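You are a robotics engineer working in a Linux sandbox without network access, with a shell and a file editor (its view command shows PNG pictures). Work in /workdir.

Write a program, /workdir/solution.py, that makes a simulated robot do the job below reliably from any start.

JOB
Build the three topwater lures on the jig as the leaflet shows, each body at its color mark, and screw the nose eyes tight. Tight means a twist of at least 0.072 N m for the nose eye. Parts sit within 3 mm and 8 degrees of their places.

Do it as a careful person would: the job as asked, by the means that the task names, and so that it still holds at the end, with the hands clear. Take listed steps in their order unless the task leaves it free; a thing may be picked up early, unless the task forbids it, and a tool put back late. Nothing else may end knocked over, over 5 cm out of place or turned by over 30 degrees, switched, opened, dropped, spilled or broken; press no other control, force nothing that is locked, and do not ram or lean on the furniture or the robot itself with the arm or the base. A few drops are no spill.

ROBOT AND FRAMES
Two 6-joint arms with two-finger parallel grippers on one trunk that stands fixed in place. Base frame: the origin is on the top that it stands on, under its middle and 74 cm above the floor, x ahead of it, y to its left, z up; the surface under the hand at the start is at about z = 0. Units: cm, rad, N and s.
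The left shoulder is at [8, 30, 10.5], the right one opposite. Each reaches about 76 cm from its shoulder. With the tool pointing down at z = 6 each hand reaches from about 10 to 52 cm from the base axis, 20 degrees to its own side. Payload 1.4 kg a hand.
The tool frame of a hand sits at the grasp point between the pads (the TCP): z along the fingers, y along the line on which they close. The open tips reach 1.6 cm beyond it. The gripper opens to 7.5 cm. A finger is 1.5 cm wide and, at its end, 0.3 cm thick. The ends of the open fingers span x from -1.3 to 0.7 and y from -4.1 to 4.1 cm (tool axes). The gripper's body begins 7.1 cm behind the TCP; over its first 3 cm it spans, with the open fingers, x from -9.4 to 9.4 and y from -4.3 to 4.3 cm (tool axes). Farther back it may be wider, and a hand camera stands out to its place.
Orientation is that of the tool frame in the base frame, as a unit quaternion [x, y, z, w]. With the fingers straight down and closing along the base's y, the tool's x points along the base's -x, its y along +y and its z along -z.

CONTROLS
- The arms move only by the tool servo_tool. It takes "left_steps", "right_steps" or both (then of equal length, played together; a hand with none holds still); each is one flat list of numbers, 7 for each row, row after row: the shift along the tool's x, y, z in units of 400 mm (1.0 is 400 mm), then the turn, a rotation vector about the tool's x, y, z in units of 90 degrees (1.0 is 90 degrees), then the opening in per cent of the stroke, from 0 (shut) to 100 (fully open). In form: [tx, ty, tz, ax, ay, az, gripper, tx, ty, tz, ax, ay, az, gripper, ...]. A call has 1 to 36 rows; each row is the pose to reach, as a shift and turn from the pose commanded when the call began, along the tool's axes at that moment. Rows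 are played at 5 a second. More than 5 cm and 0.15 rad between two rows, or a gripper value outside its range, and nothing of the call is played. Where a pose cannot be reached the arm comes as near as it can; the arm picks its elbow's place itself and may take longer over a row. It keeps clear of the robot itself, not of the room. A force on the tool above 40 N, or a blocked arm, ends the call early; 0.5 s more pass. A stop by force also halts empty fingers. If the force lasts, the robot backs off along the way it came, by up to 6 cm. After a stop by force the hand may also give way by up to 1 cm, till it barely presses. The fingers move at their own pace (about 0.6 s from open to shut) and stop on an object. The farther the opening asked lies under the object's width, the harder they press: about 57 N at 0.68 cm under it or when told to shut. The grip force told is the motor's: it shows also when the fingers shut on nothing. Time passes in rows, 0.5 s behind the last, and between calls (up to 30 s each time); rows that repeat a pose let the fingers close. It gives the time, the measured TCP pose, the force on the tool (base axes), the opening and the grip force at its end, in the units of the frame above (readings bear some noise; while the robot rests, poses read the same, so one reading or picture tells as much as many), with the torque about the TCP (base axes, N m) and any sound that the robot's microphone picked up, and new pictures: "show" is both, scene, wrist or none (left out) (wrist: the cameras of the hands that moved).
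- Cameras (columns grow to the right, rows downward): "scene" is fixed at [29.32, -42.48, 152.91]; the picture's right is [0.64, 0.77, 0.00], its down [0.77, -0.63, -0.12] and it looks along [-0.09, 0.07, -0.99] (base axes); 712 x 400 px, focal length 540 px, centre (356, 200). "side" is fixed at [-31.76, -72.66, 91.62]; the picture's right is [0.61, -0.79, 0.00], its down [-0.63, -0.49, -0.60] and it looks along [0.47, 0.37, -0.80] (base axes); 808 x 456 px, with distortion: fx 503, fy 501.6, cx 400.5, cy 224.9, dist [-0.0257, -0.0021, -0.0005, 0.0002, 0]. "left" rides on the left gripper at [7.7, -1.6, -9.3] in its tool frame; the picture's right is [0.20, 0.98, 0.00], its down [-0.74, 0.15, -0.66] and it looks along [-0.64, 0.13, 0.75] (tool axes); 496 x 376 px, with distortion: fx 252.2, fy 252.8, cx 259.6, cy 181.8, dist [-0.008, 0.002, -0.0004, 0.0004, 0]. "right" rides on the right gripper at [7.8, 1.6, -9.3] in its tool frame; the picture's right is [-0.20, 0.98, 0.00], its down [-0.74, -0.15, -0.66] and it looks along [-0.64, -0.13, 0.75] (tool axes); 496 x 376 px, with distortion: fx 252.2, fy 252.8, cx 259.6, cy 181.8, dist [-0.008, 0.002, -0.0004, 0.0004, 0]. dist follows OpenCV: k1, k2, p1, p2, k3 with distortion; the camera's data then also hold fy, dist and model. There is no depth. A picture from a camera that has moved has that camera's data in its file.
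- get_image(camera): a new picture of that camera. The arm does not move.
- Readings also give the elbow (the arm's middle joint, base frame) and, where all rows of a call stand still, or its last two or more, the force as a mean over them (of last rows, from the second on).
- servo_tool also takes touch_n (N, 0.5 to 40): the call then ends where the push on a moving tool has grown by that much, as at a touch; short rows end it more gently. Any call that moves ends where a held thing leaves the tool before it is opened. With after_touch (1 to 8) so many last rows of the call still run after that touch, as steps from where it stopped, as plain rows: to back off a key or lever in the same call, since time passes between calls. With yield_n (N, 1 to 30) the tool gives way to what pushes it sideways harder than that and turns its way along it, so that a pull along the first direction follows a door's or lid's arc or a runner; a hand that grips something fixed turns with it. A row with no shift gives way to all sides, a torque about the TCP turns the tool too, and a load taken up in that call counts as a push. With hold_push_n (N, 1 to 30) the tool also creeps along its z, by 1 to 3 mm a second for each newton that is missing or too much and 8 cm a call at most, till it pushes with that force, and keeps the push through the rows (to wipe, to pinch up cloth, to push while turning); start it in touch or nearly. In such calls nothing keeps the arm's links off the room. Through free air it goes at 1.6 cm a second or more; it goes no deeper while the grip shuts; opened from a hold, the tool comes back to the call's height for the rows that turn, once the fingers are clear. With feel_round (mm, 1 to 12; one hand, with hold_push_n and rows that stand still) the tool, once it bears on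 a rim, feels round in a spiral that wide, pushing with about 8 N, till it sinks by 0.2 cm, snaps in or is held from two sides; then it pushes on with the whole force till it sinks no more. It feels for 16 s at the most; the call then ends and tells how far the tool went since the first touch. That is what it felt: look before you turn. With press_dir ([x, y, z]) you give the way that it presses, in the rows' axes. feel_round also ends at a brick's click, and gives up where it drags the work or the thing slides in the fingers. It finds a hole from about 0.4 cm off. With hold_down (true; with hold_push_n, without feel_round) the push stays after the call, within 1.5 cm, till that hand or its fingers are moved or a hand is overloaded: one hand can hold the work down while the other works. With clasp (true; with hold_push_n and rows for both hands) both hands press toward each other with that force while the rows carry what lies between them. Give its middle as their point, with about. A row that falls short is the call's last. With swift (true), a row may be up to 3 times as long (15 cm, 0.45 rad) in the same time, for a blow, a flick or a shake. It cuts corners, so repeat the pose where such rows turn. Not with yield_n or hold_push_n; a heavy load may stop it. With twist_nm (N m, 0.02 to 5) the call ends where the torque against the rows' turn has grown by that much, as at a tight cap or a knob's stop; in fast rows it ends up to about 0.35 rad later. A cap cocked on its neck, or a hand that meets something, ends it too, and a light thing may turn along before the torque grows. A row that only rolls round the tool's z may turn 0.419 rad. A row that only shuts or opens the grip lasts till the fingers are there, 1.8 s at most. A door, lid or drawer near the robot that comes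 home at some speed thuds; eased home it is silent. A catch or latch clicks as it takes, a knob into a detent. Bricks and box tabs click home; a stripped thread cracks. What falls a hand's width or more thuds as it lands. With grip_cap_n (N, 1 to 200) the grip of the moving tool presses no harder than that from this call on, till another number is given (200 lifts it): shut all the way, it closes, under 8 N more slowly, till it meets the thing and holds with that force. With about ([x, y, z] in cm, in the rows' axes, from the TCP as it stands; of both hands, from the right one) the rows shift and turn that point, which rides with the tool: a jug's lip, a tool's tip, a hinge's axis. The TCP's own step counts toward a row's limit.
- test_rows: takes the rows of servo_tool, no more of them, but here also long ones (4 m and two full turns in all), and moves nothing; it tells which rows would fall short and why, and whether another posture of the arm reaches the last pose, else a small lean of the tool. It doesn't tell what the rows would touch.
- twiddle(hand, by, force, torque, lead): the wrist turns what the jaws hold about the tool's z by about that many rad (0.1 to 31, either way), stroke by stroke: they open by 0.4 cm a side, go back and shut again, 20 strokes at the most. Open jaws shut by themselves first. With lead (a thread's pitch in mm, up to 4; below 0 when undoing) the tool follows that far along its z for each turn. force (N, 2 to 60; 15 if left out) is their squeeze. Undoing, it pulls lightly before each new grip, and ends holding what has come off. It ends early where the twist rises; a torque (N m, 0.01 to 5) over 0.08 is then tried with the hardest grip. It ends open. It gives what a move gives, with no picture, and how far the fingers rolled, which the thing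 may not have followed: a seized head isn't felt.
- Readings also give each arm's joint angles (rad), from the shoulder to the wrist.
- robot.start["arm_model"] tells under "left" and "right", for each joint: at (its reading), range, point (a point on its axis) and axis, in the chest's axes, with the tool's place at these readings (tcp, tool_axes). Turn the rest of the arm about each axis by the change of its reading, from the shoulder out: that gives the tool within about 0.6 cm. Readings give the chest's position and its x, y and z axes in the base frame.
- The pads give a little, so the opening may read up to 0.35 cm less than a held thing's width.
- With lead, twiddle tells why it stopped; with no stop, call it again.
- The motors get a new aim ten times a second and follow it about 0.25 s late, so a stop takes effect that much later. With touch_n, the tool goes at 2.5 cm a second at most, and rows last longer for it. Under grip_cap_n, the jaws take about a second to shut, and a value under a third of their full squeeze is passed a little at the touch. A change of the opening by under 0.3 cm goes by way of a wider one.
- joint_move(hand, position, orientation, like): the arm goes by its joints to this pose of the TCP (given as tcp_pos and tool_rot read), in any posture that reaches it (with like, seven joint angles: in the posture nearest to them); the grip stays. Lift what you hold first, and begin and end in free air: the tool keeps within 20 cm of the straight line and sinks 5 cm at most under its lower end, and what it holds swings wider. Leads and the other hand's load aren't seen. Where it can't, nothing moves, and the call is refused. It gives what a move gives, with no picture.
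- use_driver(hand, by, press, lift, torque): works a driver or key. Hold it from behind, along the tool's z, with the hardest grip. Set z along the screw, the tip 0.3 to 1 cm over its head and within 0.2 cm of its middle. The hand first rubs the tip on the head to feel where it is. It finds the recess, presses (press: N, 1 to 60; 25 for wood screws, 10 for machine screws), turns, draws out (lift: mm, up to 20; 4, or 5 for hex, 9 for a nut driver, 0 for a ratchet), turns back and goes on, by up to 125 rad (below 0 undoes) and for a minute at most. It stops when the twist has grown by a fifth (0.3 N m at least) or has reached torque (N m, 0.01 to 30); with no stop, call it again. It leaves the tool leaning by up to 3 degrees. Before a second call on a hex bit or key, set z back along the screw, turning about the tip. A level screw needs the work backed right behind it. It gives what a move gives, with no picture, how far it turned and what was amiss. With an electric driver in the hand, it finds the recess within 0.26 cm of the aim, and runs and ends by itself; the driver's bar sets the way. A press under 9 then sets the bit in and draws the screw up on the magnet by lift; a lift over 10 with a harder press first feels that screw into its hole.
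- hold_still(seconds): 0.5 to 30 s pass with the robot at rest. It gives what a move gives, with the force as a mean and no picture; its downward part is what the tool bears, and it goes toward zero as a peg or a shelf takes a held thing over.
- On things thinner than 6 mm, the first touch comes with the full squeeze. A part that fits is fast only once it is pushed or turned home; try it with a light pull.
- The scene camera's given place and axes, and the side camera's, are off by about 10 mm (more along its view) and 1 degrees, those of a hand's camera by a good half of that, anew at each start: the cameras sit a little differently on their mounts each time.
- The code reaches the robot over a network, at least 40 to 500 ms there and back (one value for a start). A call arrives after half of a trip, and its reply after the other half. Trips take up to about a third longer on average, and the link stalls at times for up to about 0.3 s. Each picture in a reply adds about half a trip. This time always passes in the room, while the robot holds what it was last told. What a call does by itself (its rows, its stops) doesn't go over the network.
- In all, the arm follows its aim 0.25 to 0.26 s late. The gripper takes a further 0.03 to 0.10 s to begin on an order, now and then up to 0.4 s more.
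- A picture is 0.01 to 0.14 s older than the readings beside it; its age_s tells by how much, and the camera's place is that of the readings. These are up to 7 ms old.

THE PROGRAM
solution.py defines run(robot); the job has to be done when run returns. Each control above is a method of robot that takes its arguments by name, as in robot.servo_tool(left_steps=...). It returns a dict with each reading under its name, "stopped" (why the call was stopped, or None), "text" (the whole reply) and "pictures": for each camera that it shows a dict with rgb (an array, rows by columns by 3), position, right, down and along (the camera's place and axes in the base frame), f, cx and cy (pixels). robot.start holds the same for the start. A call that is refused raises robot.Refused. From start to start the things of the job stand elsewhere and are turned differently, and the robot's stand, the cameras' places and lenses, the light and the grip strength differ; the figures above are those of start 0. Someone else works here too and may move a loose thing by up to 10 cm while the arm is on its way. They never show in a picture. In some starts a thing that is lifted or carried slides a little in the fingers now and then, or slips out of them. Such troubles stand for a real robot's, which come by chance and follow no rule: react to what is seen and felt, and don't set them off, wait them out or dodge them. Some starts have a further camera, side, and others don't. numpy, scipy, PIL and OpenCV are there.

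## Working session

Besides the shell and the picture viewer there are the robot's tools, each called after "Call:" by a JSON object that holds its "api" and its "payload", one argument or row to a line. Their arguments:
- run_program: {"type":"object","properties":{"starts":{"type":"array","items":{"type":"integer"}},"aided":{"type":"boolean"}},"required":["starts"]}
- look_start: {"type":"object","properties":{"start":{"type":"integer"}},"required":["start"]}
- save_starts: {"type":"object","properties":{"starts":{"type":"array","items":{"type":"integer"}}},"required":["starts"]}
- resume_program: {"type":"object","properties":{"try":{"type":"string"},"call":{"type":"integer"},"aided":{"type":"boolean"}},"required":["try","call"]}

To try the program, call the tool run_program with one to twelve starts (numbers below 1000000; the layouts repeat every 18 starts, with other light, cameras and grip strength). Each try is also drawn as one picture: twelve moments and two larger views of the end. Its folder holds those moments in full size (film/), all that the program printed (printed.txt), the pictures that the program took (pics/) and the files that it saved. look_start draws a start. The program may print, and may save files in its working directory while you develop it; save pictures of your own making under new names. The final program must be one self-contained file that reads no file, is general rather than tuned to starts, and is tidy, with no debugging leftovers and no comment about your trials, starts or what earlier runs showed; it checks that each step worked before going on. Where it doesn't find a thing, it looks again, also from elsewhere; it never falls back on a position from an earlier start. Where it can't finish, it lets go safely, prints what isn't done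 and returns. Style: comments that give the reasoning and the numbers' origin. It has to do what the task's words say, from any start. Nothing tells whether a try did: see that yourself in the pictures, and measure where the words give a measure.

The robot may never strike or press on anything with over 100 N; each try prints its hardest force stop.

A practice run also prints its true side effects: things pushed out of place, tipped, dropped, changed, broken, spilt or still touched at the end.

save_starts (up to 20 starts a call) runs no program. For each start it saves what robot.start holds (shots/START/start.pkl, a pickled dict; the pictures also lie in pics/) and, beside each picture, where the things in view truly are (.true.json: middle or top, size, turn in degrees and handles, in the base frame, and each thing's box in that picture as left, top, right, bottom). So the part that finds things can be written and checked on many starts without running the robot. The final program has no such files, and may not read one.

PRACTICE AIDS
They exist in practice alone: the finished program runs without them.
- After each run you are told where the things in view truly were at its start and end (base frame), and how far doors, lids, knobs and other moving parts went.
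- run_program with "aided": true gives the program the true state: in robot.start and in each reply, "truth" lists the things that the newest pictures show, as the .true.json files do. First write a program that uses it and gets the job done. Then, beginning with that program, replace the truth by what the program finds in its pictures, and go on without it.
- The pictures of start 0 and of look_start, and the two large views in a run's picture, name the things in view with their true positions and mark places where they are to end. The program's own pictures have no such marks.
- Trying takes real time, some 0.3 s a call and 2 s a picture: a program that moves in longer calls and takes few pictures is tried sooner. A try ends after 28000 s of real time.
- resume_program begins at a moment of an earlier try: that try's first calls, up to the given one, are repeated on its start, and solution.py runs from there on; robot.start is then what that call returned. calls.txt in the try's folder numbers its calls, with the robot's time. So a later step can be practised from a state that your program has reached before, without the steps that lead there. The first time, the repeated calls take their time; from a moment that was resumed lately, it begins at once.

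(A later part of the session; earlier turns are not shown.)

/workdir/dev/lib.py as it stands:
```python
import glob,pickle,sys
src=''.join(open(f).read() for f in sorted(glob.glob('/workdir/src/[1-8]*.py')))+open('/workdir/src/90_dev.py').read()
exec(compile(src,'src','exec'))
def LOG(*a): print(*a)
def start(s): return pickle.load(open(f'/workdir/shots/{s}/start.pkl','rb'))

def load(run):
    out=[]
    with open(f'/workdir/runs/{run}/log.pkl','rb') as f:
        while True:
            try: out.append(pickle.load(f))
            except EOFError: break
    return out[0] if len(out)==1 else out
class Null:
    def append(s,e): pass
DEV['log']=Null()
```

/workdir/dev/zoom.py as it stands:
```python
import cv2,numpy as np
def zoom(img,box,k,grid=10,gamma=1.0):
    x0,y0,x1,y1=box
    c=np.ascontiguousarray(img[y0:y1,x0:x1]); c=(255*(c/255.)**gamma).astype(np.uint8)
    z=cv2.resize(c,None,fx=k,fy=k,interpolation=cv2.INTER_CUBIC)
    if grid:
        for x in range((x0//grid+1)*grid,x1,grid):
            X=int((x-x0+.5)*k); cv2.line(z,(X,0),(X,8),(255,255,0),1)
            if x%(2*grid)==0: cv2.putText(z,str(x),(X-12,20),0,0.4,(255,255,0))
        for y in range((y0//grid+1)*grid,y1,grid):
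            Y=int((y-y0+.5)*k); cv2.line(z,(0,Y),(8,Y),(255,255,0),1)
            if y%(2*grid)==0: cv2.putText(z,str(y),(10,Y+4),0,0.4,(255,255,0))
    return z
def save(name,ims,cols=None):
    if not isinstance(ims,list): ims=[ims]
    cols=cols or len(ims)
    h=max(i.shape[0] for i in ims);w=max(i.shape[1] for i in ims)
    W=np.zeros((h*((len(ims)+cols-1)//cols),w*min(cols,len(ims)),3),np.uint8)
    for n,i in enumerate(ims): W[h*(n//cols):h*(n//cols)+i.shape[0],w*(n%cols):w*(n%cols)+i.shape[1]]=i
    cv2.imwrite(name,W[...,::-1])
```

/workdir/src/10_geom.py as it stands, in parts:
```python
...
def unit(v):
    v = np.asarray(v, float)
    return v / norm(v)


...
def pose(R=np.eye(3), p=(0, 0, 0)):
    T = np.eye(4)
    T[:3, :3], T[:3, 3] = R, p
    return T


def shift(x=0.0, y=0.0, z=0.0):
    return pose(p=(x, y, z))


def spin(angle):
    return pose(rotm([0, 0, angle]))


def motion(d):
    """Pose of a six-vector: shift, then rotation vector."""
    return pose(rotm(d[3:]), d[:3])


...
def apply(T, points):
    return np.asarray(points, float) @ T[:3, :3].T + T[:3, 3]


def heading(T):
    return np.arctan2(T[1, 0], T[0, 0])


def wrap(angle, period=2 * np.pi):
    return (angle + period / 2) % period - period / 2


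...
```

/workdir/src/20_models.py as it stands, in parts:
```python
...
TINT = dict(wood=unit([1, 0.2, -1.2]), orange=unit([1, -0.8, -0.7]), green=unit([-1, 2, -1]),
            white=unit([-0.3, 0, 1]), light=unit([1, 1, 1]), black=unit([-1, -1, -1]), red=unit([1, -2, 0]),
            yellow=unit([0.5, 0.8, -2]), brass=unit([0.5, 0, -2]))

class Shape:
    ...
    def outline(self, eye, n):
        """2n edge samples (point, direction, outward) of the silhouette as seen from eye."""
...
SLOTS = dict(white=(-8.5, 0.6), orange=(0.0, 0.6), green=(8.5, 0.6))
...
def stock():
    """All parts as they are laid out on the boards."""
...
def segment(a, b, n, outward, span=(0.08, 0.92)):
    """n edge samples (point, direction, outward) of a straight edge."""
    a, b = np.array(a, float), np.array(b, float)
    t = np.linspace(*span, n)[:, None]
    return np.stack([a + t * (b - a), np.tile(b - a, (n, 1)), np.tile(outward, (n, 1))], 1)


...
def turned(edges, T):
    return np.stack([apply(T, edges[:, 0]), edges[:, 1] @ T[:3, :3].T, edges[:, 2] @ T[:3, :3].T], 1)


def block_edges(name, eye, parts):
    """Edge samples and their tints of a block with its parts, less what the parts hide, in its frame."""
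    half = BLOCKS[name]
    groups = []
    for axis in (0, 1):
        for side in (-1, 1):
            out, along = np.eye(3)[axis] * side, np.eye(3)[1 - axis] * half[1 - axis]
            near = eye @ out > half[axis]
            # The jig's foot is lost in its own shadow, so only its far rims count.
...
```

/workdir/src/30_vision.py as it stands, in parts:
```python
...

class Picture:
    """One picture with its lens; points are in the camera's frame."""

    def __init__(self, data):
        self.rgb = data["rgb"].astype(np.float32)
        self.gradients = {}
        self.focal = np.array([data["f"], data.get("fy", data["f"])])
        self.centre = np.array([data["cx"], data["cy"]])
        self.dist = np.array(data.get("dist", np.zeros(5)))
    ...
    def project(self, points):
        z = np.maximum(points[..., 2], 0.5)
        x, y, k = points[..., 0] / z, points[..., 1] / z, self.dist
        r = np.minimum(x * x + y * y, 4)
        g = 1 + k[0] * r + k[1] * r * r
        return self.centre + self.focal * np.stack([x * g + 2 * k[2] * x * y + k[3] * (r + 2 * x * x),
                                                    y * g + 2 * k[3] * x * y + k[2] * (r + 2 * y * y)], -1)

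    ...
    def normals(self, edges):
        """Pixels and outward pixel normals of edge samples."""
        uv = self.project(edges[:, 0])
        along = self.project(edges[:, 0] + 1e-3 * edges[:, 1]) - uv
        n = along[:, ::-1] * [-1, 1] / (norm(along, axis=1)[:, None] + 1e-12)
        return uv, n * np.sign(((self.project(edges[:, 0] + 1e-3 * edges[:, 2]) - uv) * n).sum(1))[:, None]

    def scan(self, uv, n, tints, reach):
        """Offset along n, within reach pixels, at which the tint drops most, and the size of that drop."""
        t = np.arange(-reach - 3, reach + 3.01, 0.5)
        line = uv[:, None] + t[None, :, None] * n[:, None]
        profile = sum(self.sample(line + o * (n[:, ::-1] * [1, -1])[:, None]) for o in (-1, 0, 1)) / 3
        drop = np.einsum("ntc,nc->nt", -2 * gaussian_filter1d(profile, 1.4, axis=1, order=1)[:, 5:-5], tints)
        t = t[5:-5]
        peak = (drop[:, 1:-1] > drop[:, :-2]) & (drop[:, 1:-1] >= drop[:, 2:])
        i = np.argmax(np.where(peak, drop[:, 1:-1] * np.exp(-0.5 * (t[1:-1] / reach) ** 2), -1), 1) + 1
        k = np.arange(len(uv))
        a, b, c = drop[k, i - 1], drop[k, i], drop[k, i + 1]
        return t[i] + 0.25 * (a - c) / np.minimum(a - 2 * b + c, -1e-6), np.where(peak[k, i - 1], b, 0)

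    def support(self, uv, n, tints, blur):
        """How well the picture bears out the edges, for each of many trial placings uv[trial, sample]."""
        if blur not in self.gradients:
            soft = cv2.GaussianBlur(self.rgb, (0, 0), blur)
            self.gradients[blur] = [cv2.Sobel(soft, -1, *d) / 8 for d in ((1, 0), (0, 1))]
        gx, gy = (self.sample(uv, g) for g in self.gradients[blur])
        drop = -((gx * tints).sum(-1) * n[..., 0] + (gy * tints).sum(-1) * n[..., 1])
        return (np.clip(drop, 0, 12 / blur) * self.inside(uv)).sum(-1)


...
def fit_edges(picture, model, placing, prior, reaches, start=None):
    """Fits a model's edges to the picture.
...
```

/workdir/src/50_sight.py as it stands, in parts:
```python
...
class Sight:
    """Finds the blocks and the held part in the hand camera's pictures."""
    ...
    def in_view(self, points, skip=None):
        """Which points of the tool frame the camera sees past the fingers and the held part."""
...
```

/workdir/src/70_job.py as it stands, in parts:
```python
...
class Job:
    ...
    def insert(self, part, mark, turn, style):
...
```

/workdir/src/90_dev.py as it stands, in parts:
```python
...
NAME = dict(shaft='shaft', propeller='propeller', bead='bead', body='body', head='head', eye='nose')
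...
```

View /workdir/pics/a.png

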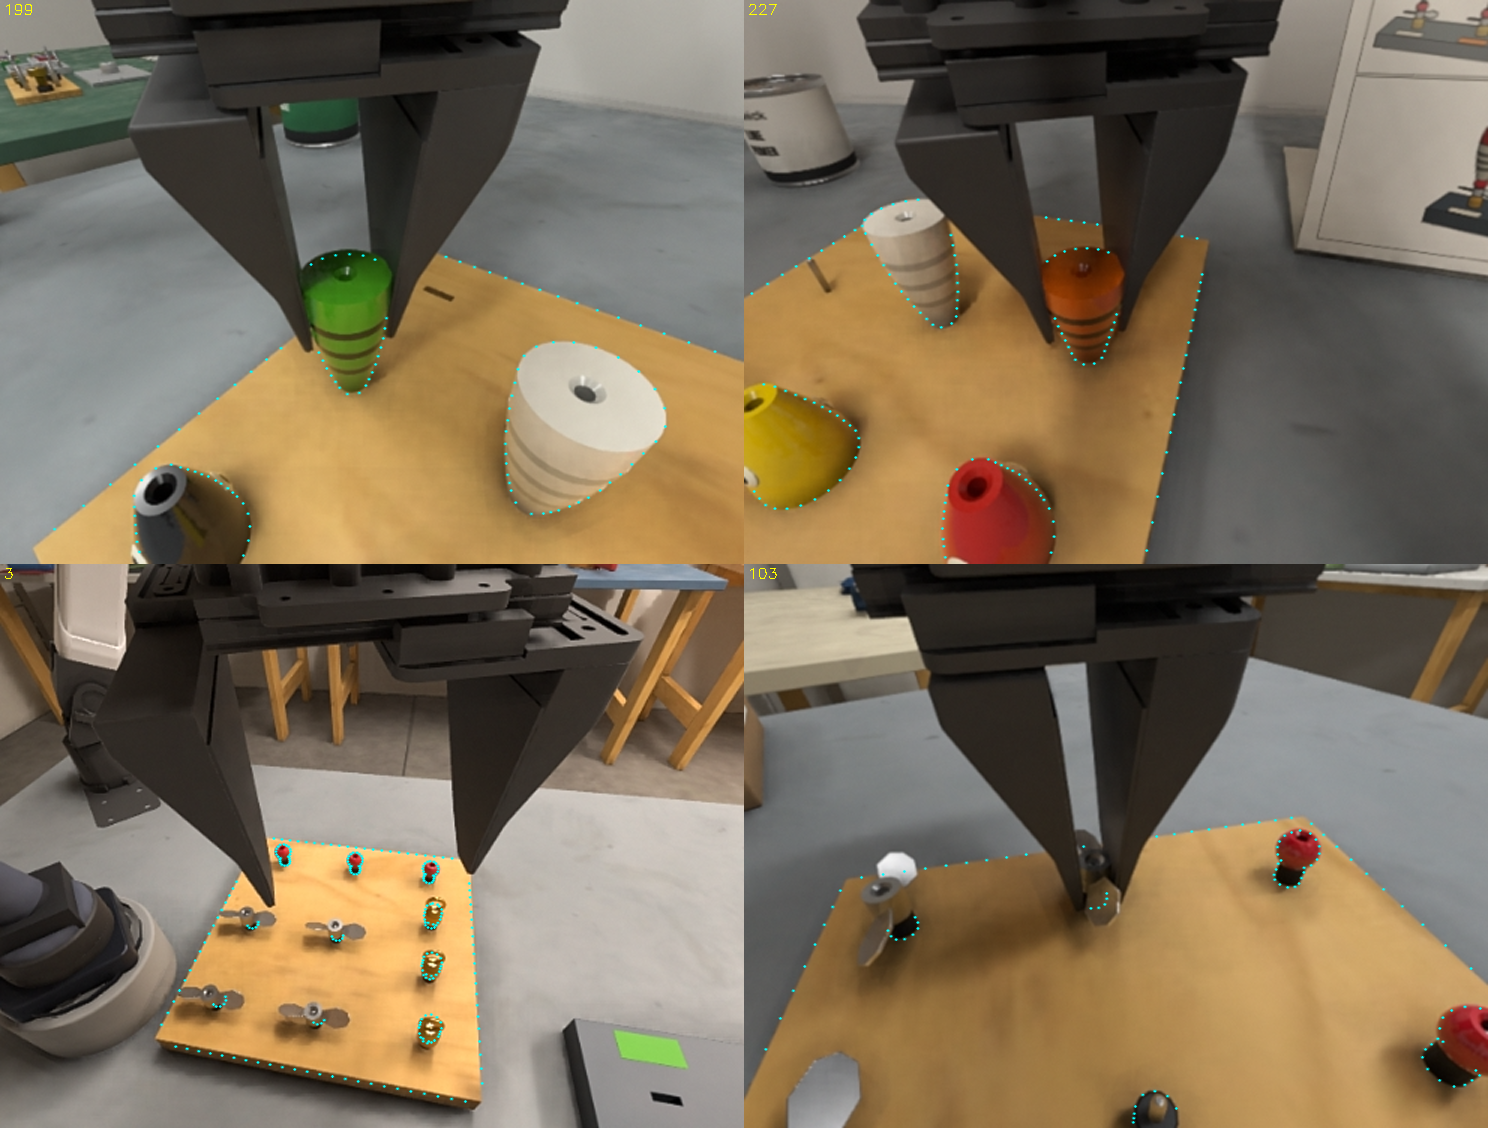

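```bash
cd /workdir; grep -a "^\[3[45][0-9]\]\|^\[36[0-3]\]" runs/017_start25/log.txt | sed -n '4,40p' | cut -c1-140; for s in 21 22 23; do grep -a "held.*shaft" runs/017_start$s/log.txt | cut -c1-100 | grep -v poked; done;  grep -a "^\[2[34][0-9]\] held" runs/017_start26/log.txt; python3 dev/view.py 017_start25 4 3 200,80,335,230 $(python3 - <<'E'
import sys; sys.path.insert(0,'dev')
from lib import *
L=load('017_start25')
print(*[f'{e[1]}n' for e in L if e[0] not in('draw','held','start') and 345<=e[1]<365 and e[3].get('pictures')])
E
)
```

```text
[344] STEP ('eye', None, 'green') 660.2
[344] grasp eye brass 0.62 [  0. -69. -40.]
[345] block small 186/206 px 1.1 surprise 7.4 d [ 0.093 -0.085  0.046  0.001 -0.     0.008]
[346] block small 141/174 px 0.7 surprise 0.8 d [0.02  0.026 0.008 0.001 0.    0.001]
[349] fine 1 [-0.04   0.015 -0.062] [ 0.003 -0.001 -0.002]
[351] block small 141/182 px 0.6 surprise 4.7 d [-0.021  0.057  0.004 -0.001 -0.002 -0.001]
[351] held gripped eye w 1.2 None
[352] held lifted eye w 1.2 None
[353] block jig 101/151 px 1.2 surprise 15.8 d [ 0.207  0.088 -0.036 -0.    -0.005 -0.006]
[353] held carried eye w 1.2 None
[354]   down 0.6 [-0.09   0.097 14.704] [-0.8, 0.5, -0.4]
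[355] fine 0 [-0.034 -0.003 -0.026] [ 0.003  0.004 -0.007]
[355]   down 0.3 [ 0.003 -0.034 14.474] [1.7, -0.2, 1.8]
[356]   down 0.0 [-0.148 -0.102 14.209] [2.3, -3.6, 2.8]
[357]   down -0.3 [-0.093 -0.132 14.036] [0.7, -0.1, 4.1]
[358]   down -0.6 [-0.109 -0.114 14.008] [0.3, -1.1, 7.8]
[358] screw 14.007850489325609 [-0.275  0.   ]
[360] servo_tool ['heard: thud']
[363] stroke 0 0.0 0.0 [-0.102  0.025 14.025] [-0.05, -0.14, 0.08] 0.004
[12] held gripped shaft w 0.17 (array([0.78, 0.27, 0.  ]), 'yaw', 2, 'tilt', 0)
[13] held lifted shaft w 0.17 (array([ 0.83,  0.31, -0.03]), 'yaw', 2, 'tilt', 0)
[14] held carried shaft w 0.21 (array([ 0.01, -0.04, -0.02]), 'yaw', 5, 'tilt', 1)
[25] held gripped shaft w 0.2 (array([0.93, 0.31, 0.  ]), 'yaw', 0, 'tilt', 0)
[26] held lifted shaft w 0.2 (array([ 0.93,  0.34, -0.1 ]), 'yaw', -1, 'tilt', 0)
[27] held carried shaft w 0.21 (array([ 0.05, -0.12, -0.01]), 'yaw', -3, 'tilt', 1)
[43] held gripped shaft w 0.19 (array([0.83, 0.43, 0.  ]), 'yaw', 1, 'tilt', 0)
[44] held lifted shaft w 0.19 (array([ 0.76,  0.35, -0.67]), 'yaw', 1, 'tilt', 1)
[45] held carried shaft w 0.19 (array([ 0.01, -0.03, -0.6 ]), 'yaw', 1, 'tilt', 2)
[11] held gripped shaft w 0.19 (array([ 1.98, -0.1 ,  0.  ]), 'yaw', 2, 'tilt', 0)
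[12] held lifted shaft w 0.19 (array([ 1.98, -0.01, -0.06]), 'yaw', 3, 'tilt', 0)
[13] held carried shaft w 0.19 (array([0.01, 0.01, 0.03]), 'yaw', 4, 'tilt', 2)
[30] held gripped shaft w 0.2 (array([ 1.93, -0.19,  0.  ]), 'yaw', 1, 'tilt', 0)
[31] held lifted shaft w 0.2 (array([ 1.88, -0.08, -0.1 ]), 'yaw', 1, 'tilt', 1)
[32] held carried shaft w 0.2 (array([-0.04, -0.  , -0.  ]), 'yaw', 1, 'tilt', 1)
[48] held gripped shaft w 0.17 (array([ 1.99, -0.19,  0.1 ]), 'yaw', 2, 'tilt', 0)
[49] held lifted shaft w 0.17 (array([ 1.93, -0.07,  0.05]), 'yaw', 3, 'tilt', 0)
[50] held carried shaft w 0.17 (array([0.01, 0.01, 0.09]), 'yaw', 4, 'tilt', 1)
[10] held gripped shaft w 0.18 (array([0.77, 0.16, 0.  ]), 'yaw', 0, 'tilt', 0)
[11] held lifted shaft w 0.18 (array([ 0.77,  0.18, -0.09]), 'yaw', 1, 'tilt', 0)
[12] held carried shaft w 0.18 (array([ 0.04, -0.05, -0.03]), 'yaw', 0, 'tilt', 1)
[29] held gripped shaft w 0.18 (array([1.04, 0.16, 0.  ]), 'yaw', -1, 'tilt', 0)
[30] held lifted shaft w 0.2 (array([ 1.1 ,  0.15, -0.41]), 'yaw', -8, 'tilt', 0)
[31] held carried shaft w 0.2 (array([ 0.09, -0.06, -0.45]), 'yaw', -7, 'tilt', 0)
[48] held gripped shaft w 0.19 (array([1.11, 0.08, 0.  ]), 'yaw', 0, 'tilt', 0)
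[49] held lifted shaft w 0.19 (array([ 1.1 ,  0.11, -0.01]), 'yaw', 0, 'tilt', 0)
[50] held carried shaft w 0.19 (array([ 0.06, -0.06, -0.18]), 'yaw', 0, 'tilt', 0)
[233] held threaded body w 2.31 (array([-0.05, -0.23,  0.06]), 'yaw', -10, 'tilt', 1)
[235] held low body w 2.31 (array([-0.05, -0.12,  0.07]), 'yaw', -10, 'tilt', 0)
[242] held gripped body w 2.35 (array([-0.67, -0.23,  0.  ]), 'yaw', 1, 'tilt', 1)
[243] held lifted body w 2.35 (array([-0.61, -0.28, -0.03]), 'yaw', 1, 'tilt', 1)
[244] held carried body w 2.29 (array([-0.05, -0.1 ,  0.27]), 'yaw', 2, 'tilt', 2)
```

View /workdir/pics/a.png

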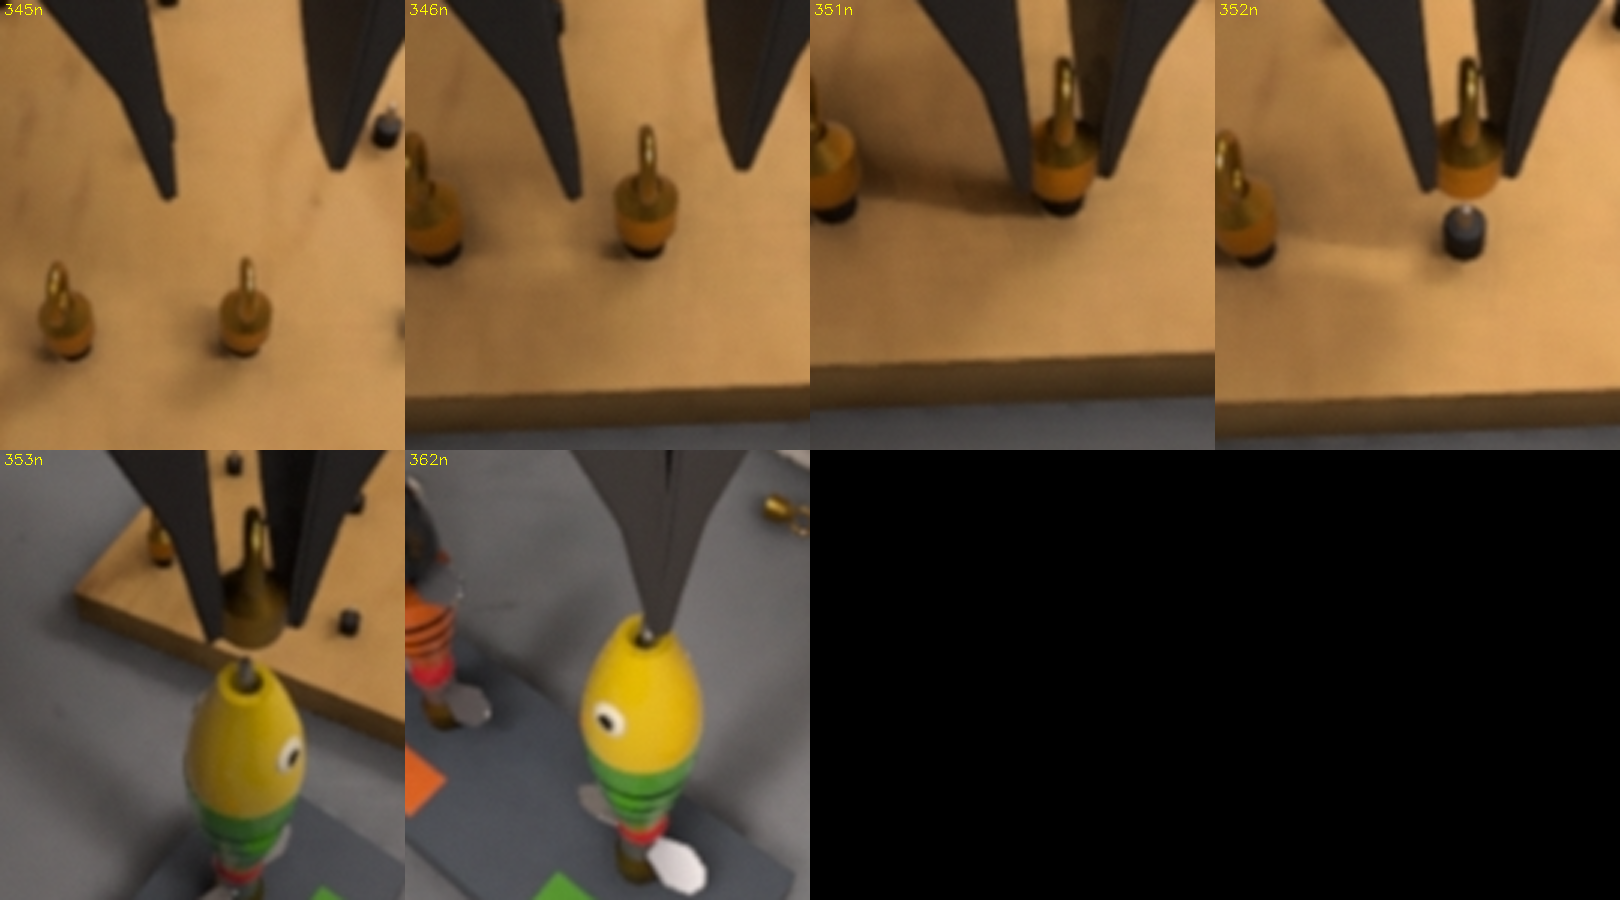

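```bash
cd /workdir; cat > dev/hv.py <<'E'
"""hv.py kind tags(comma) k crop runs... : held pictures"""
import sys; sys.path.insert(0,'dev')
from lib import *
from zoom import save
kind,tags,k,crop=sys.argv[1],sys.argv[2].split(','),float(sys.argv[3]),list(map(int,sys.argv[4].split(',')));ims=[]
for run in sys.argv[5:]:
    run,_,idx=run.partition(':'); L=load(run); last=None; cnt=-1
    for e in L:
        if e[0] not in('draw','held','start') and 'right' in e[3].get('pictures',{}): last=e[3]['pictures']['right']['rgb']
        if e[0]=='held' and e[3]==kind:
            cnt+=e[2]=='gripped'
            if e[2] in tags and str(cnt) in (idx or '0123'):
                z=np.ascontiguousarray(cv2.resize(np.ascontiguousarray(last[crop[1]:crop[3],crop[0]:crop[2]]),None,fx=k,fy=k,interpolation=cv2.INTER_CUBIC)[::-1,::-1])
                cv2.putText(z,f'{run[-2:]} {e[1]} {e[2]}',(3,14),0,.5,(255,255,0));ims.append(z)
save('pics/a.png',ims,int(1600/ims[0].shape[1]))
E
python3 dev/hv.py propeller gripped,lifted,carried,threaded,low 3 210,80,316,200 017_start19:0 017_start20:3 017_start26:1
```

```text
(no output)
```

View /workdir/pics/a.png

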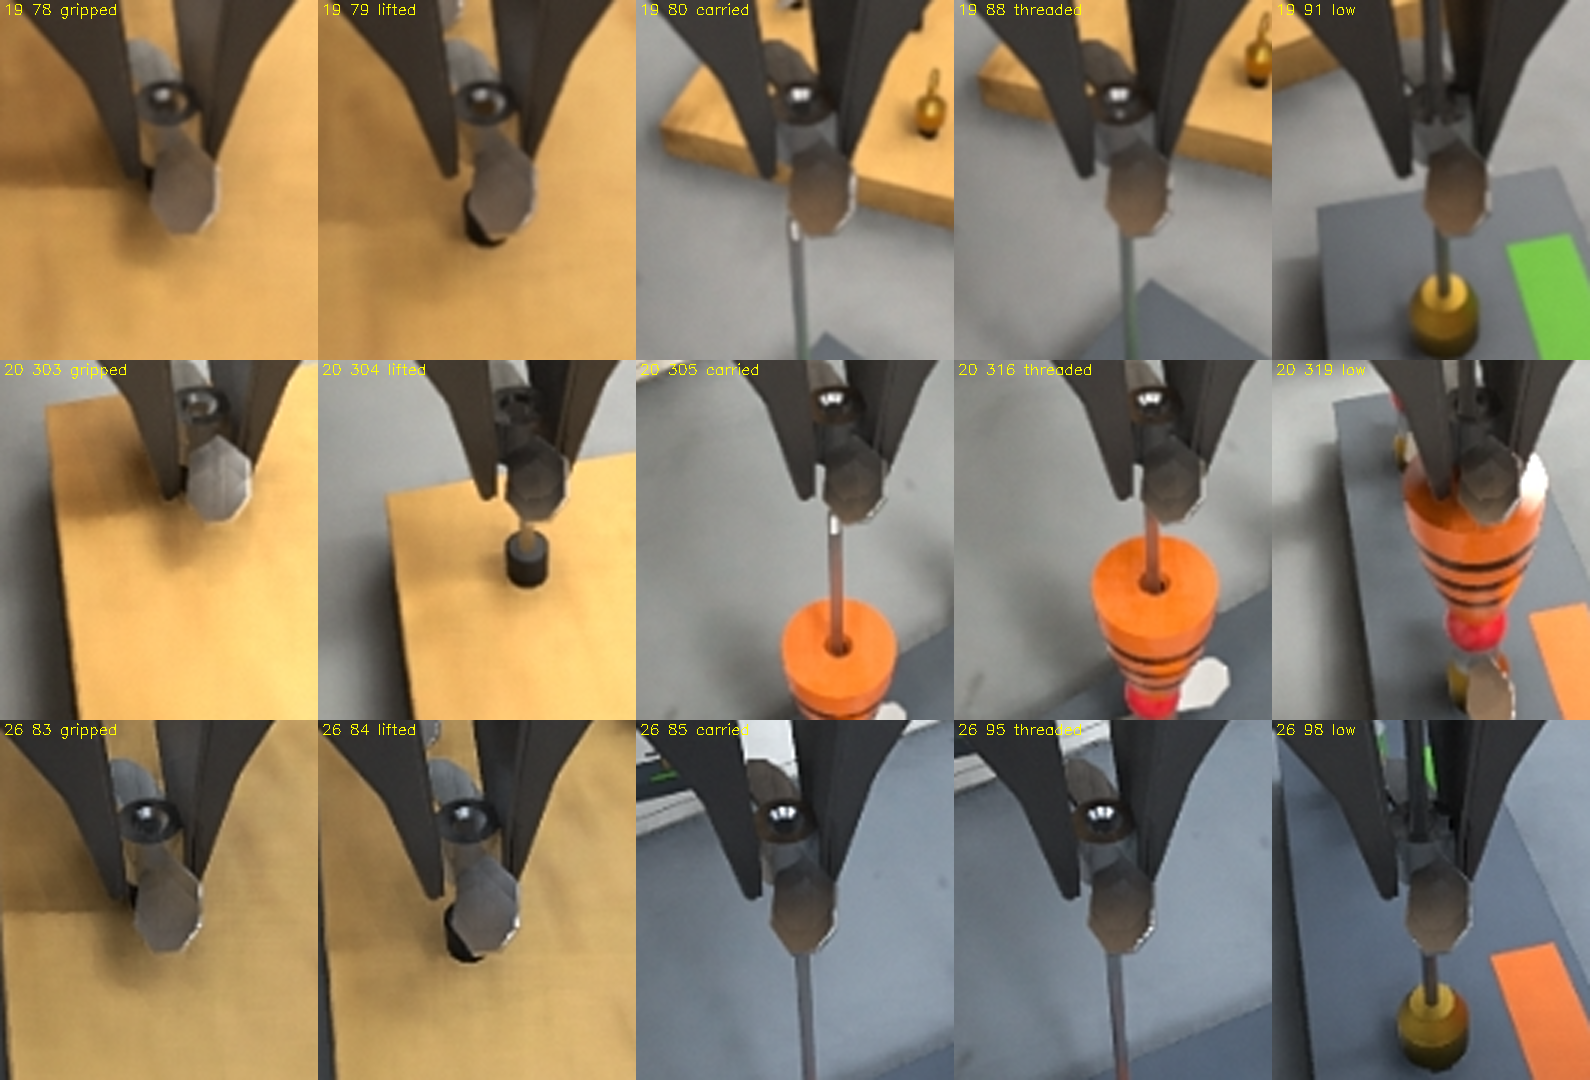

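```bash
cd /workdir; python3 - <<'E'
p='src/30_vision.py'; s=open(p).read()
s=s.replace('''        drop = np.einsum("ntc,nc->nt", -2 * gaussian_filter1d(profile, 1.4, axis=1, order=1)[:, 5:-5], tints)
''','''        drop = contrast(-2 * gaussian_filter1d(profile, 1.4, axis=1, order=1)[:, 5:-5], tints[:, None])
''')
s=s.replace('''        drop = -((gx * tints).sum(-1) * n[..., 0] + (gy * tints).sum(-1) * n[..., 1])
''','''        drop = contrast(-gx * n[..., :1] - gy * n[..., 1:], tints)
''')
s=s.replace('''class Picture:''','''def contrast(step, tint):
    """Size of a step in RGB along a tint; where the tint is zero, any change of colour counts."""
    return np.where(tint.any(-1), (step * tint).sum(-1), norm(step, axis=-1))


class Picture:''')
open(p,'w').write(s)
p='src/20_models.py'; s=open(p).read()
s=s.replace("brass=unit([0.5, 0, -2]))","brass=unit([0.5, 0, -2]), any=np.zeros(3))")
open(p,'w').write(s)
E
cat > dev/recs.py <<'E'
import sys; sys.path.insert(0,'/workdir/dev')
from lib import *
def records(run):
    last=None;out=[]
    for e in load(run):
        if e[0] not in('draw','held','start') and 'right' in e[3].get('pictures',{}): last=e[3]
        if e[0]=='held': out.append(dict(zip('_ n tag kind tint height place mount width pose jig'.split(),e),pic=last['pictures']['right'],truth=last.get('truth'),run=run))
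    return out
class Fake: pass
def sight_of(r,parts=()):
    a=Fake();a.mount,a.width,a.picture,a.survey=r['mount'],r['width'],Picture(r['pic']),None
    return Sight(a,list(parts))
if __name__=='__main__':
    R=[r for d in sorted(glob.glob(f'runs/{sys.argv[1]}_*')) for r in records(d[5:])]
    pickle.dump(R,open(f'/tmp/recs{sys.argv[1]}.pkl','wb')); print(len(R))
E
python3 dev/recs.py 017
cat > dev/t9.py <<'E'
from recs import *
from scipy.optimize import least_squares
from zoom import save
R=[r for r in pickle.load(open('/tmp/recs017.pkl','rb')) if r['kind']=='propeller' and r['tag'] in('gripped',)]
def blade(p,sgn):
    cx,z,a,b,tw,cy=p[:6]; t=np.arange(9)*np.pi/4+p[6]
    P=np.c_[cx+a*np.cos(t),cy+b*np.sin(t)*np.cos(tw),z+b*np.sin(t)*np.sin(tw)]
    e=np.concatenate([segment(P[i],P[i+1],4,(P[i]+P[i+1])/2-P[:8].mean(0),(.2,.8)) for i in range(8)])
    e=e[e[:,0,0]>1.2]
    return turned(e,spin(0 if sgn>0 else np.pi))
S=[sight_of(r) for r in R]
for r in R: r['place'][1,3]=0
def show(p,name):
  ims=[]
  for r,s in list(zip(R,S))[::4][:10]:
    T=inv(r['mount'])@r['place'];e=blade(p,inv(T)[0,3]);uv=s.arm.picture.project(apply(T,e[:,0]))
    z=cv2.resize(np.ascontiguousarray(r['pic']['rgb'][90:190,220:300]),None,fx=4,fy=4,interpolation=cv2.INTER_CUBIC)
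    for q in uv: cv2.circle(z,tuple(((q-[220,90]+.5)*4).astype(int)),1,(0,255,255),-1)
    ims.append(z[::-1,::-1])
  save(name,ims,5)
best=None
for tw in (-.5,.5):
  for ph in (0,np.pi/8):
    p=np.array([1.4,.5,.93,.6,tw,0,ph])
    for reach in (6,5,4,3,2,2):
        obs=[]
        e0=None
        for r,s in zip(R,S):
            T=inv(r['mount'])@r['place'];sg=inv(T)[0,3];e=blade(p,sg);pic=s.arm.picture
            uv,n=pic.normals(turned(e,T));o,st=pic.scan(uv,n,np.zeros((len(e),3)),reach);obs.append((T,sg,pic,uv+o[:,None]*n,n,st>4))
        keep=None
        def full(p,sg):
            cx,z,a,b,tw,cy=p[:6]; t=np.arange(9)*np.pi/4+p[6]
            P=np.c_[cx+a*np.cos(t),cy+b*np.sin(t)*np.cos(tw),z+b*np.sin(t)*np.sin(tw)]
            return np.concatenate([segment(P[i],P[i+1],4,[0,0,1],(.2,.8)) for i in range(8)])[:,0]
        keep=full(p,1)[:,0]>1.2
        def f(q): return np.r_[np.concatenate([(((pic.project(apply(T,full(q,1)[keep]*([1,1,1] if sg>0 else [-1,-1,1])))-g)*n).sum(1))[ok] for T,sg,pic,g,n,ok in obs]),(q[1]-.5)*300,q[5]*100,(q[0]+q[2]*np.cos(ph)-2.3)*50]
        o=least_squares(f,p,loss='cauchy',f_scale=.7);p=o.x
    print(p,o.cost/len(o.fun),np.median(np.abs(o.fun)))
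    if best is None or o.cost/len(o.fun)<best[0]: best=(o.cost/len(o.fun),p)
show(best[1],'pics/a.png')
E
python3 dev/t9.py
```

```text
708
[ 1.416  0.5    0.849  0.561  0.459 -0.048  0.044] 0.07397326545583884 0.27222536006927456
[ 1.413  0.5    0.85   0.566  0.481 -0.044  0.035] 0.07774283956157443 0.26378279876611643
[ 1.372  0.542  0.927  0.599  0.574 -0.037  0.029] 0.0863803582100281 0.32806297619182656
[ 0.892  0.5    1.419  0.682  0.574 -0.031  0.549] 0.11261002937846763 0.3460896699053527
```

View /workdir/pics/a.png

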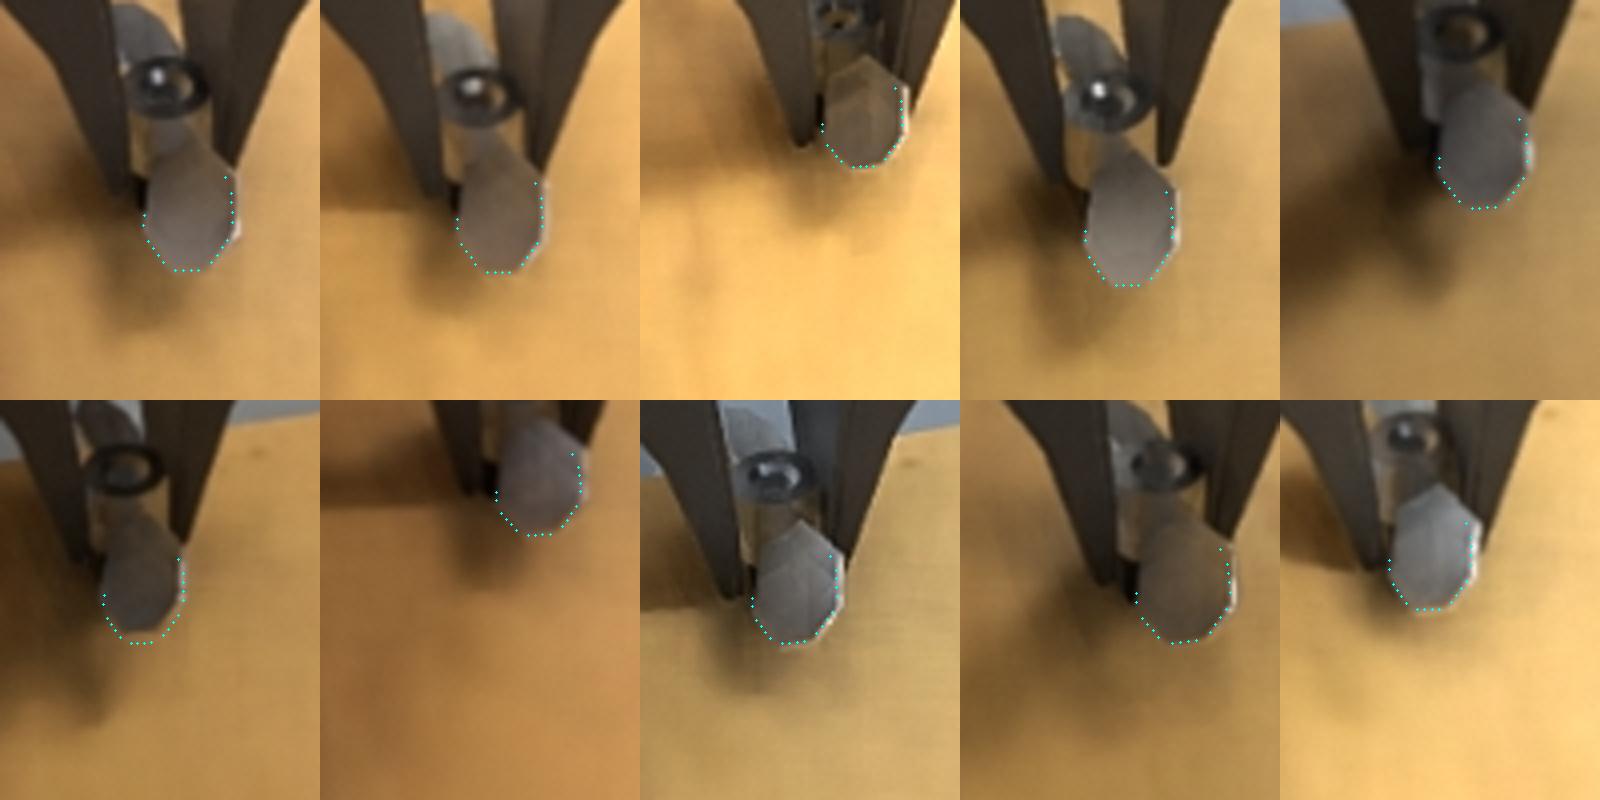

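```bash
cd /workdir; python3 - <<'E'
p='src/20_models.py'; s=open(p).read()
s=s.replace('''def block_edges(''','''def blade_edges():
    """Outer half of a propeller's blade along +x: an eight-sided plate, twisted by 0.47 rad."""
    t = np.arange(-3, 4) * np.pi / 4
    corners = np.c_[1.41 + 0.87 * np.cos(t), 0.59 * np.sin(t)[:, None] * [np.cos(0.47), np.sin(0.47)] + [-0.02, 0.5]]
    edges = np.concatenate([segment(a, b, 5, (a + b) / 2 - [1.41, 0, 0.5], (0.15, 0.85))
                            for a, b in zip(corners, corners[1:])])
    return edges[edges[:, 0, 0] > 1.2]


def part_edges(part, eye):
    """Edge samples of a single part in its frame."""
    if part.kind == "propeller":
        return turned(blade_edges(), spin(0 if eye[0] > 0 else np.pi))
    return part.shape.outline(eye, 24)


def block_edges(''')
open(p,'w').write(s)
E
cat > dev/t10.py <<'E'
from recs import *
R=pickle.load(open('/tmp/recs017.pkl','rb'))
def fit(r,tint):
    part=[p for p in stock() if p.kind==r['kind'] and p.tint==r['tint']][0];part.place=r['place'];part.host='hand'
    s=sight_of(r,[part]);arm=s.arm
    def model(T):
        e=part_edges(part,inv(T)[:3,3]);e=e[s.in_view(apply(arm.mount@T,e[:,0]),part)]
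        return e,np.tile(TINT[tint or part.tint or 'any'],(len(e),1))
    A=pose(part.place[:3,:3]@spin(-heading(part.place)+0)[:3,:3])
    prior=np.diag(np.r_[.15,.1,.03,.01,.01,.01]**2)
    d,I,g,c=fit_edges(arm.picture,model,lambda d:inv(arm.mount)@motion(d)@part.place,prior,(5,4,3,2,2))
    mid=5.3 if part.kind=='shaft' else part.height/2
    return d,g,c,apply(motion(d)@part.place,[0,0,mid])-apply(part.place,[0,0,mid]),apply(part.place,[0,0,mid])
for tint in (None,'any'):
  res={}
  for r in R:
    if r['tag'] not in('gripped','lifted','carried'): continue
    d,g,c,dm,P=fit(r,tint); e=np.full(3,np.nan)
    if r['tag']=='carried':
        j=[t for t in r['truth'] if t['name']=='lure jig']
        if j:
            W=shift(*j[0]['centre'][:2])@spin(np.radians(j[0]['yaw']))@inv(r['jig'])@r['pose']
            c_=[apply(inv(W),t['centre'])-P for t in r['truth'] if NAME[r['kind']] in t['name']]
            if c_ and min(map(norm,c_))<1: e=min(c_,key=norm)
    res.setdefault((r['kind'],r['tint']),{}).setdefault(r['tag'],[]).append(np.r_[dm[:2],g/c,c,e,r['place'][1,3]])
  print(tint)
  for k,v in res.items():
    n=min(map(len,v.values()));G,Lf,C=(np.array(v[t][:n]) for t in('gripped','lifted','carried'))
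    print(k,n,'mean',C[:,:2].mean(0).round(2),'sd',C[:,:2].std(0).round(2),'C-G',(C-G)[:,:2].std(0).round(2),'in',np.percentile(C[:,2],[0,50]).round(2),int(C[:,3].mean()),'true',np.nanmean(C[:,4:7],0).round(2),np.nanstd(C[:,4:7],0).round(2),'res',np.nanstd(C[:,4:6]-C[:,:2],0).round(2),'y',(C[:,7]+C[:,1]).mean().round(2),(C[:,7]+C[:,1]).std().round(2))
E
python3 dev/t10.py 2>&1 | grep -v Warn
```

```text
  print(k,n,'mean',C[:,:2].mean(0).round(2),'sd',C[:,:2].std(0).round(2),'C-G',(C-G)[:,:2].std(0).round(2),'in',np.percentile(C[:,2],[0,50]).round(2),int(C[:,3].mean()),'true',np.nanmean(C[:,4:7],0).round(2),np.nanstd(C[:,4:7],0).round(2),'res',np.nanstd(C[:,4:6]-C[:,:2],0).round(2),'y',(C[:,7]+C[:,1]).mean().round(2),(C[:,7]+C[:,1]).std().round(2))
  var = nanvar(a, axis=axis, dtype=dtype, out=out, ddof=ddof,
None
('shaft', 'brass') 33 mean [-0.   -0.01] sd [0.07 0.03] C-G [0.07 0.01] in [0.62 0.98] 48 true [-0.01 -0.03  0.03] [0.04 0.05 0.14] res [0.06 0.04] y -0.0 0.01
('propeller', None) 37 mean [-0.04  0.01] sd [0.04 0.04] C-G [0.03 0.02] in [0.5  0.67] 24 true [-0.04 -0.04 -0.04] [0.06 0.06 0.04] res [0.07 0.04] y 0.01 0.02
('bead', 'red') 30 mean [ 0.01 -0.03] sd [0.03 0.05] C-G [0.02 0.02] in [0.5  0.76] 27 true [-0.04 -0.06 -0.04] [0.05 0.06 0.04] res [0.04 0.04] y -0.01 0.02
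('body', 'green') 8 mean [ 0.02 -0.01] sd [0.02 0.03] C-G [0.02 0.02] in [0.41 0.68] 28 true [-0.09 -0.03  0.  ] [0.05 0.08 0.03] res [0.06 0.07] y -0.01 0.02
('body', 'orange') 6 mean [-0.01 -0.  ] sd [0.02 0.02] C-G [0.02 0.01] in [0.6  0.63] 30 true [-0.01 -0.06 -0.03] [0.05 0.08 0.05] res [0.04 0.07] y -0.01 0.02
('body', 'white') 6 mean [ 0.06 -0.  ] sd [0.07 0.05] C-G [0.07 0.02] in [0.34 0.44] 27 true [ 0.04 -0.04 -0.07] [0.06 0.04 0.1 ] res [0.07 0.05] y 0.02 0.02
('head', 'yellow') 6 mean [0.01 0.02] sd [0.01 0.01] C-G [0.01 0.01] in [0.72 0.81] 37 true [nan nan nan] [nan nan nan] res [nan nan] y 0.0 0.01
('head', 'black') 6 mean [0.01 0.  ] sd [0.01 0.01] C-G [0. 0.] in [0.68 0.75] 37 true [ 0.02 -0.03 -0.03] [0.09 0.04 0.05] res [0.09 0.05] y 0.0 0.0
('head', 'red') 6 mean [0.03 0.01] sd [0.02 0.02] C-G [0.01 0.01] in [0.68 0.73] 36 true [ 0.09  0.03 -0.07] [0.04 0.04 0.04] res [0.03 0.03] y -0.0 0.01
('eye', 'brass') 10 mean [-0. -0.] sd [0.02 0.04] C-G [0.01 0.03] in [0.68 0.9 ] 19 true [nan nan nan] [nan nan nan] res [nan nan] y -0.0 0.01
any
('shaft', 'brass') 33 mean [-0.01 -0.01] sd [0.07 0.03] C-G [0.06 0.01] in [0.62 0.96] 48 true [-0.01 -0.03  0.03] [0.04 0.05 0.14] res [0.06 0.04] y -0.0 0.01
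('propeller', None) 37 mean [-0.04  0.01] sd [0.04 0.04] C-G [0.03 0.02] in [0.5  0.67] 24 true [-0.04 -0.04 -0.04] [0.06 0.06 0.04] res [0.07 0.04] y 0.01 0.02
('bead', 'red') 30 mean [ 0.02 -0.01] sd [0.03 0.04] C-G [0.03 0.03] in [0.5 0.6] 28 true [-0.04 -0.06 -0.04] [0.05 0.06 0.04] res [0.05 0.05] y 0.0 0.03
('body', 'green') 8 mean [-0. -0.] sd [0.03 0.03] C-G [0.02 0.02] in [0.77 0.85] 28 true [-0.09 -0.03  0.  ] [0.05 0.08 0.03] res [0.06 0.07] y 0.0 0.02
('body', 'orange') 6 mean [-0.01 -0.02] sd [0.02 0.02] C-G [0.01 0.01] in [0.66 0.73] 30 true [-0.01 -0.06 -0.03] [0.05 0.08 0.05] res [0.04 0.07] y -0.03 0.03
('body', 'white') 6 mean [ 0.01 -0.01] sd [0.06 0.05] C-G [0.06 0.01] in [0.6  0.75] 27 true [ 0.04 -0.04 -0.07] [0.06 0.04 0.1 ] res [0.07 0.05] y 0.01 0.02
('head', 'yellow') 6 mean [0.02 0.03] sd [0.01 0.01] C-G [0.01 0.01] in [0.63 0.66] 37 true [nan nan nan] [nan nan nan] res [nan nan] y 0.01 0.01
('head', 'black') 6 mean [0.01 0.  ] sd [0.01 0.01] C-G [0. 0.] in [0.7  0.79] 37 true [ 0.02 -0.03 -0.03] [0.09 0.04 0.05] res [0.09 0.05] y 0.0 0.0
('head', 'red') 6 mean [0.03 0.02] sd [0.02 0.02] C-G [0.   0.01] in [0.64 0.68] 36 true [ 0.09  0.03 -0.07] [0.04 0.04 0.04] res [0.03 0.03] y -0.0 0.01
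('eye', 'brass') 10 mean [-0.   -0.01] sd [0.02 0.04] C-G [0.02 0.02] in [0.74 0.9 ] 19 true [nan nan nan] [nan nan nan] res [nan nan] y -0.0 0.01
```

```bash
cd /workdir; cat > dev/moved.py <<'E'
import sys; sys.path.insert(0,'dev')
from lib import *
for d in sorted(glob.glob(f'runs/{sys.argv[1]}_*')):
    seen={}
    for e in load(d[5:]):
        if e[0] in('draw','held'): continue
        r=e[2] if e[0]=='start' else e[3]
        if not r.get('pictures'): continue
        for t in r.get('truth') or []:
            if any(k in t['name'] for k in('shaft','propeller','bead','body','head','nose')): continue
            L=seen.setdefault(t['name'],[])
            if not any(norm(np.array(t['centre'])-p[1])<0.35 for p in L): L.append((e[1],t['centre']))
    print(d[5:],{k:(v if len(v)>1 else 1) for k,v in seen.items()})
E
python3 dev/moved.py 017
```

```text
017_start18 {'lure jig': 1}
017_start19 {'lure jig': 1, 'clear coat tin': 1}
017_start20 {'lure jig': 1}
017_start21 {'lure jig': 1}
017_start22 {'lure jig': 1}
017_start23 {'lure jig': 1}
017_start24 {'lure jig': 1}
017_start25 {'lure jig': 1}
017_start26 {'lure jig': 1}
017_start32 {'lure jig': 1}
017_start34 {'lure jig': 1}
017_start35 {'lure jig': 1}
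```

```bash
cd /workdir; cat > dev/yaws.py <<'E'
import sys; sys.path.insert(0,'dev')
from lib import *
import re
for run in sys.argv[1:]:
    steps={int(m[1]):m[2][:2]+m[3][0] for m in re.finditer(r"\[(\d+)\] STEP \('(\w+)', \S+, '(\w+)'",open(f'runs/{run}/log.txt').read())}
    H={};cur='';tag='';L=load(run);J=[t for t in L[0][2]['truth'] if t['name']=='lure jig'][0];JT=shift(*J['centre'][:2])@spin(np.radians(J['yaw']))
    for e in L[1:]:
        if e[0] in('draw','held'): continue
        cur=steps.get(e[1]-1,cur)
        if not e[3].get('pictures'): continue
        for t in e[3].get('truth') or []:
            p=apply(inv(JT),t['centre'])
            for m,xy in SLOTS.items():
                if norm(p[:2]-xy)<.5 and any(k in t['name'] for k in('shaft','prop','head')):
                    k=m[0]+'-'+t['name'].split()[-1][:4]+('2' if 'prop' in t['name'] and any(a[:2]=='bo' for n,a in steps.items() if n<e[1]) and p[2]>8 else '')
                    y=int(round(wrap(t['yaw']-J['yaw'],180)));h=H.setdefault(k,[])
                    if not h or abs(h[-1][0]-y)>1: h.append((y,cur,e[1],p[2]))
    print(run)
    for k in sorted(H): print('  ',k,' '.join(f'{y}@{c}{n}'+(f'(z{z:.0f})' if 'prop' in k else '') for y,c,n,z in H[k]))
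E
python3 dev/yaws.py 017_start18 017_start19 017_start26 017_start35
```

```text
017_start18
   g-prop 50@prg61(z16) 0@prg73(z8) -7@eyg344(z4) -14@eyg373(z4) -12@eyo377(z4)
   g-shaf 2@shg12 -4@eyg344 -7@eyg373 -4@eyo377
   o-head 70@heo292 0@heo302 2@hew304
   o-prop 70@pro83(z16) 0@pro95(z9) -5@prw97(z4)
   o-prop2 70@pro252(z16) 0@pro264(z11) -2@heg266(z10)
   o-shaf -1@sho29
   w-head -79@hew314 1@hew325
   w-prop -80@prw105(z16) 0@prw118(z9)
   w-shaf -1@shw44
017_start19
   g-head -4@eyw523
   g-prop 50@prg80(z16) 0@prg91(z8) -4@eyg370(z4) -6@eyg399(z4)
   g-shaf -1@shg15 -4@eyg370 -6@eyg399 -4@eyo403
   o-head 80@heo314 1@heo328 -2@eyo427 -6@eyo456 -8@eyo457
   o-prop 70@pro101(z16) 0@pro115(z9) -4@eyo427(z4) -7@eyo456(z4) -9@eyo457(z4)
   o-prop2 69@pro269(z16) 0@pro279(z11) -3@eyo427(z10) -6@eyo456(z10) -8@eyo457(z10)
   o-shaf 0@sho34 -3@eyo427 -6@eyo456 -8@eyo457 -4@eyw460
   w-head -59@hew338 1@hew348 -2@eyw484 32@eyw521
   w-prop -81@prw124(z16) -1@prw134(z9) -5@eyw484(z4) -11@eyw513(z4) 4@eyw517(z4)
   w-shaf -1@shw57 -4@eyw484 -8@eyw513 0@eyw517
017_start26
   g-prop 59@prg63(z16) -1@prg73(z9) -4@eyg398(z4) -2@eyg401(z4)
   g-shaf -3@shg12 -6@eyg398 -4@eyg401
   o-head -78@heo311 12@heo325
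   o-prop 79@pro85(z16) -2@pro98(z8)
   o-prop2 80@pro267(z16) 0@pro278(z11) -2@heg280(z10)
   o-shaf -1@sho26
   w-head -70@hew337 0@hew347
   w-prop -81@prw111(z16) 0@prw121(z9)
   w-shaf -1@shw44
017_start35
   g-prop 50@prg71(z16) 0@prg81(z9) -2@eyg377(z4) -7@eyg407(z4) -5@eyg409(z4)
   g-shaf 0@shg13 -4@eyg377 -2@eyg406 -7@eyg407 -4@eyg409
   o-head 70@heo320 0@heo332
   o-prop 70@pro90(z16) -1@pro102(z9)
   o-prop2 70@pro274(z16) 0@pro286(z11) -11@heg288(z10)
   o-shaf -1@sho29
   w-head -56@hew341 -6@hew353
   w-prop -80@prw114(z16) 0@prw126(z9)
   w-shaf 0@shw52
```

```bash
cd /workdir; python3 dev/hv.py head carried 2.5 200,70,328,200 017_start19 017_start20 017_start26 017_start35 017_start18
```

```text
(no output)
```

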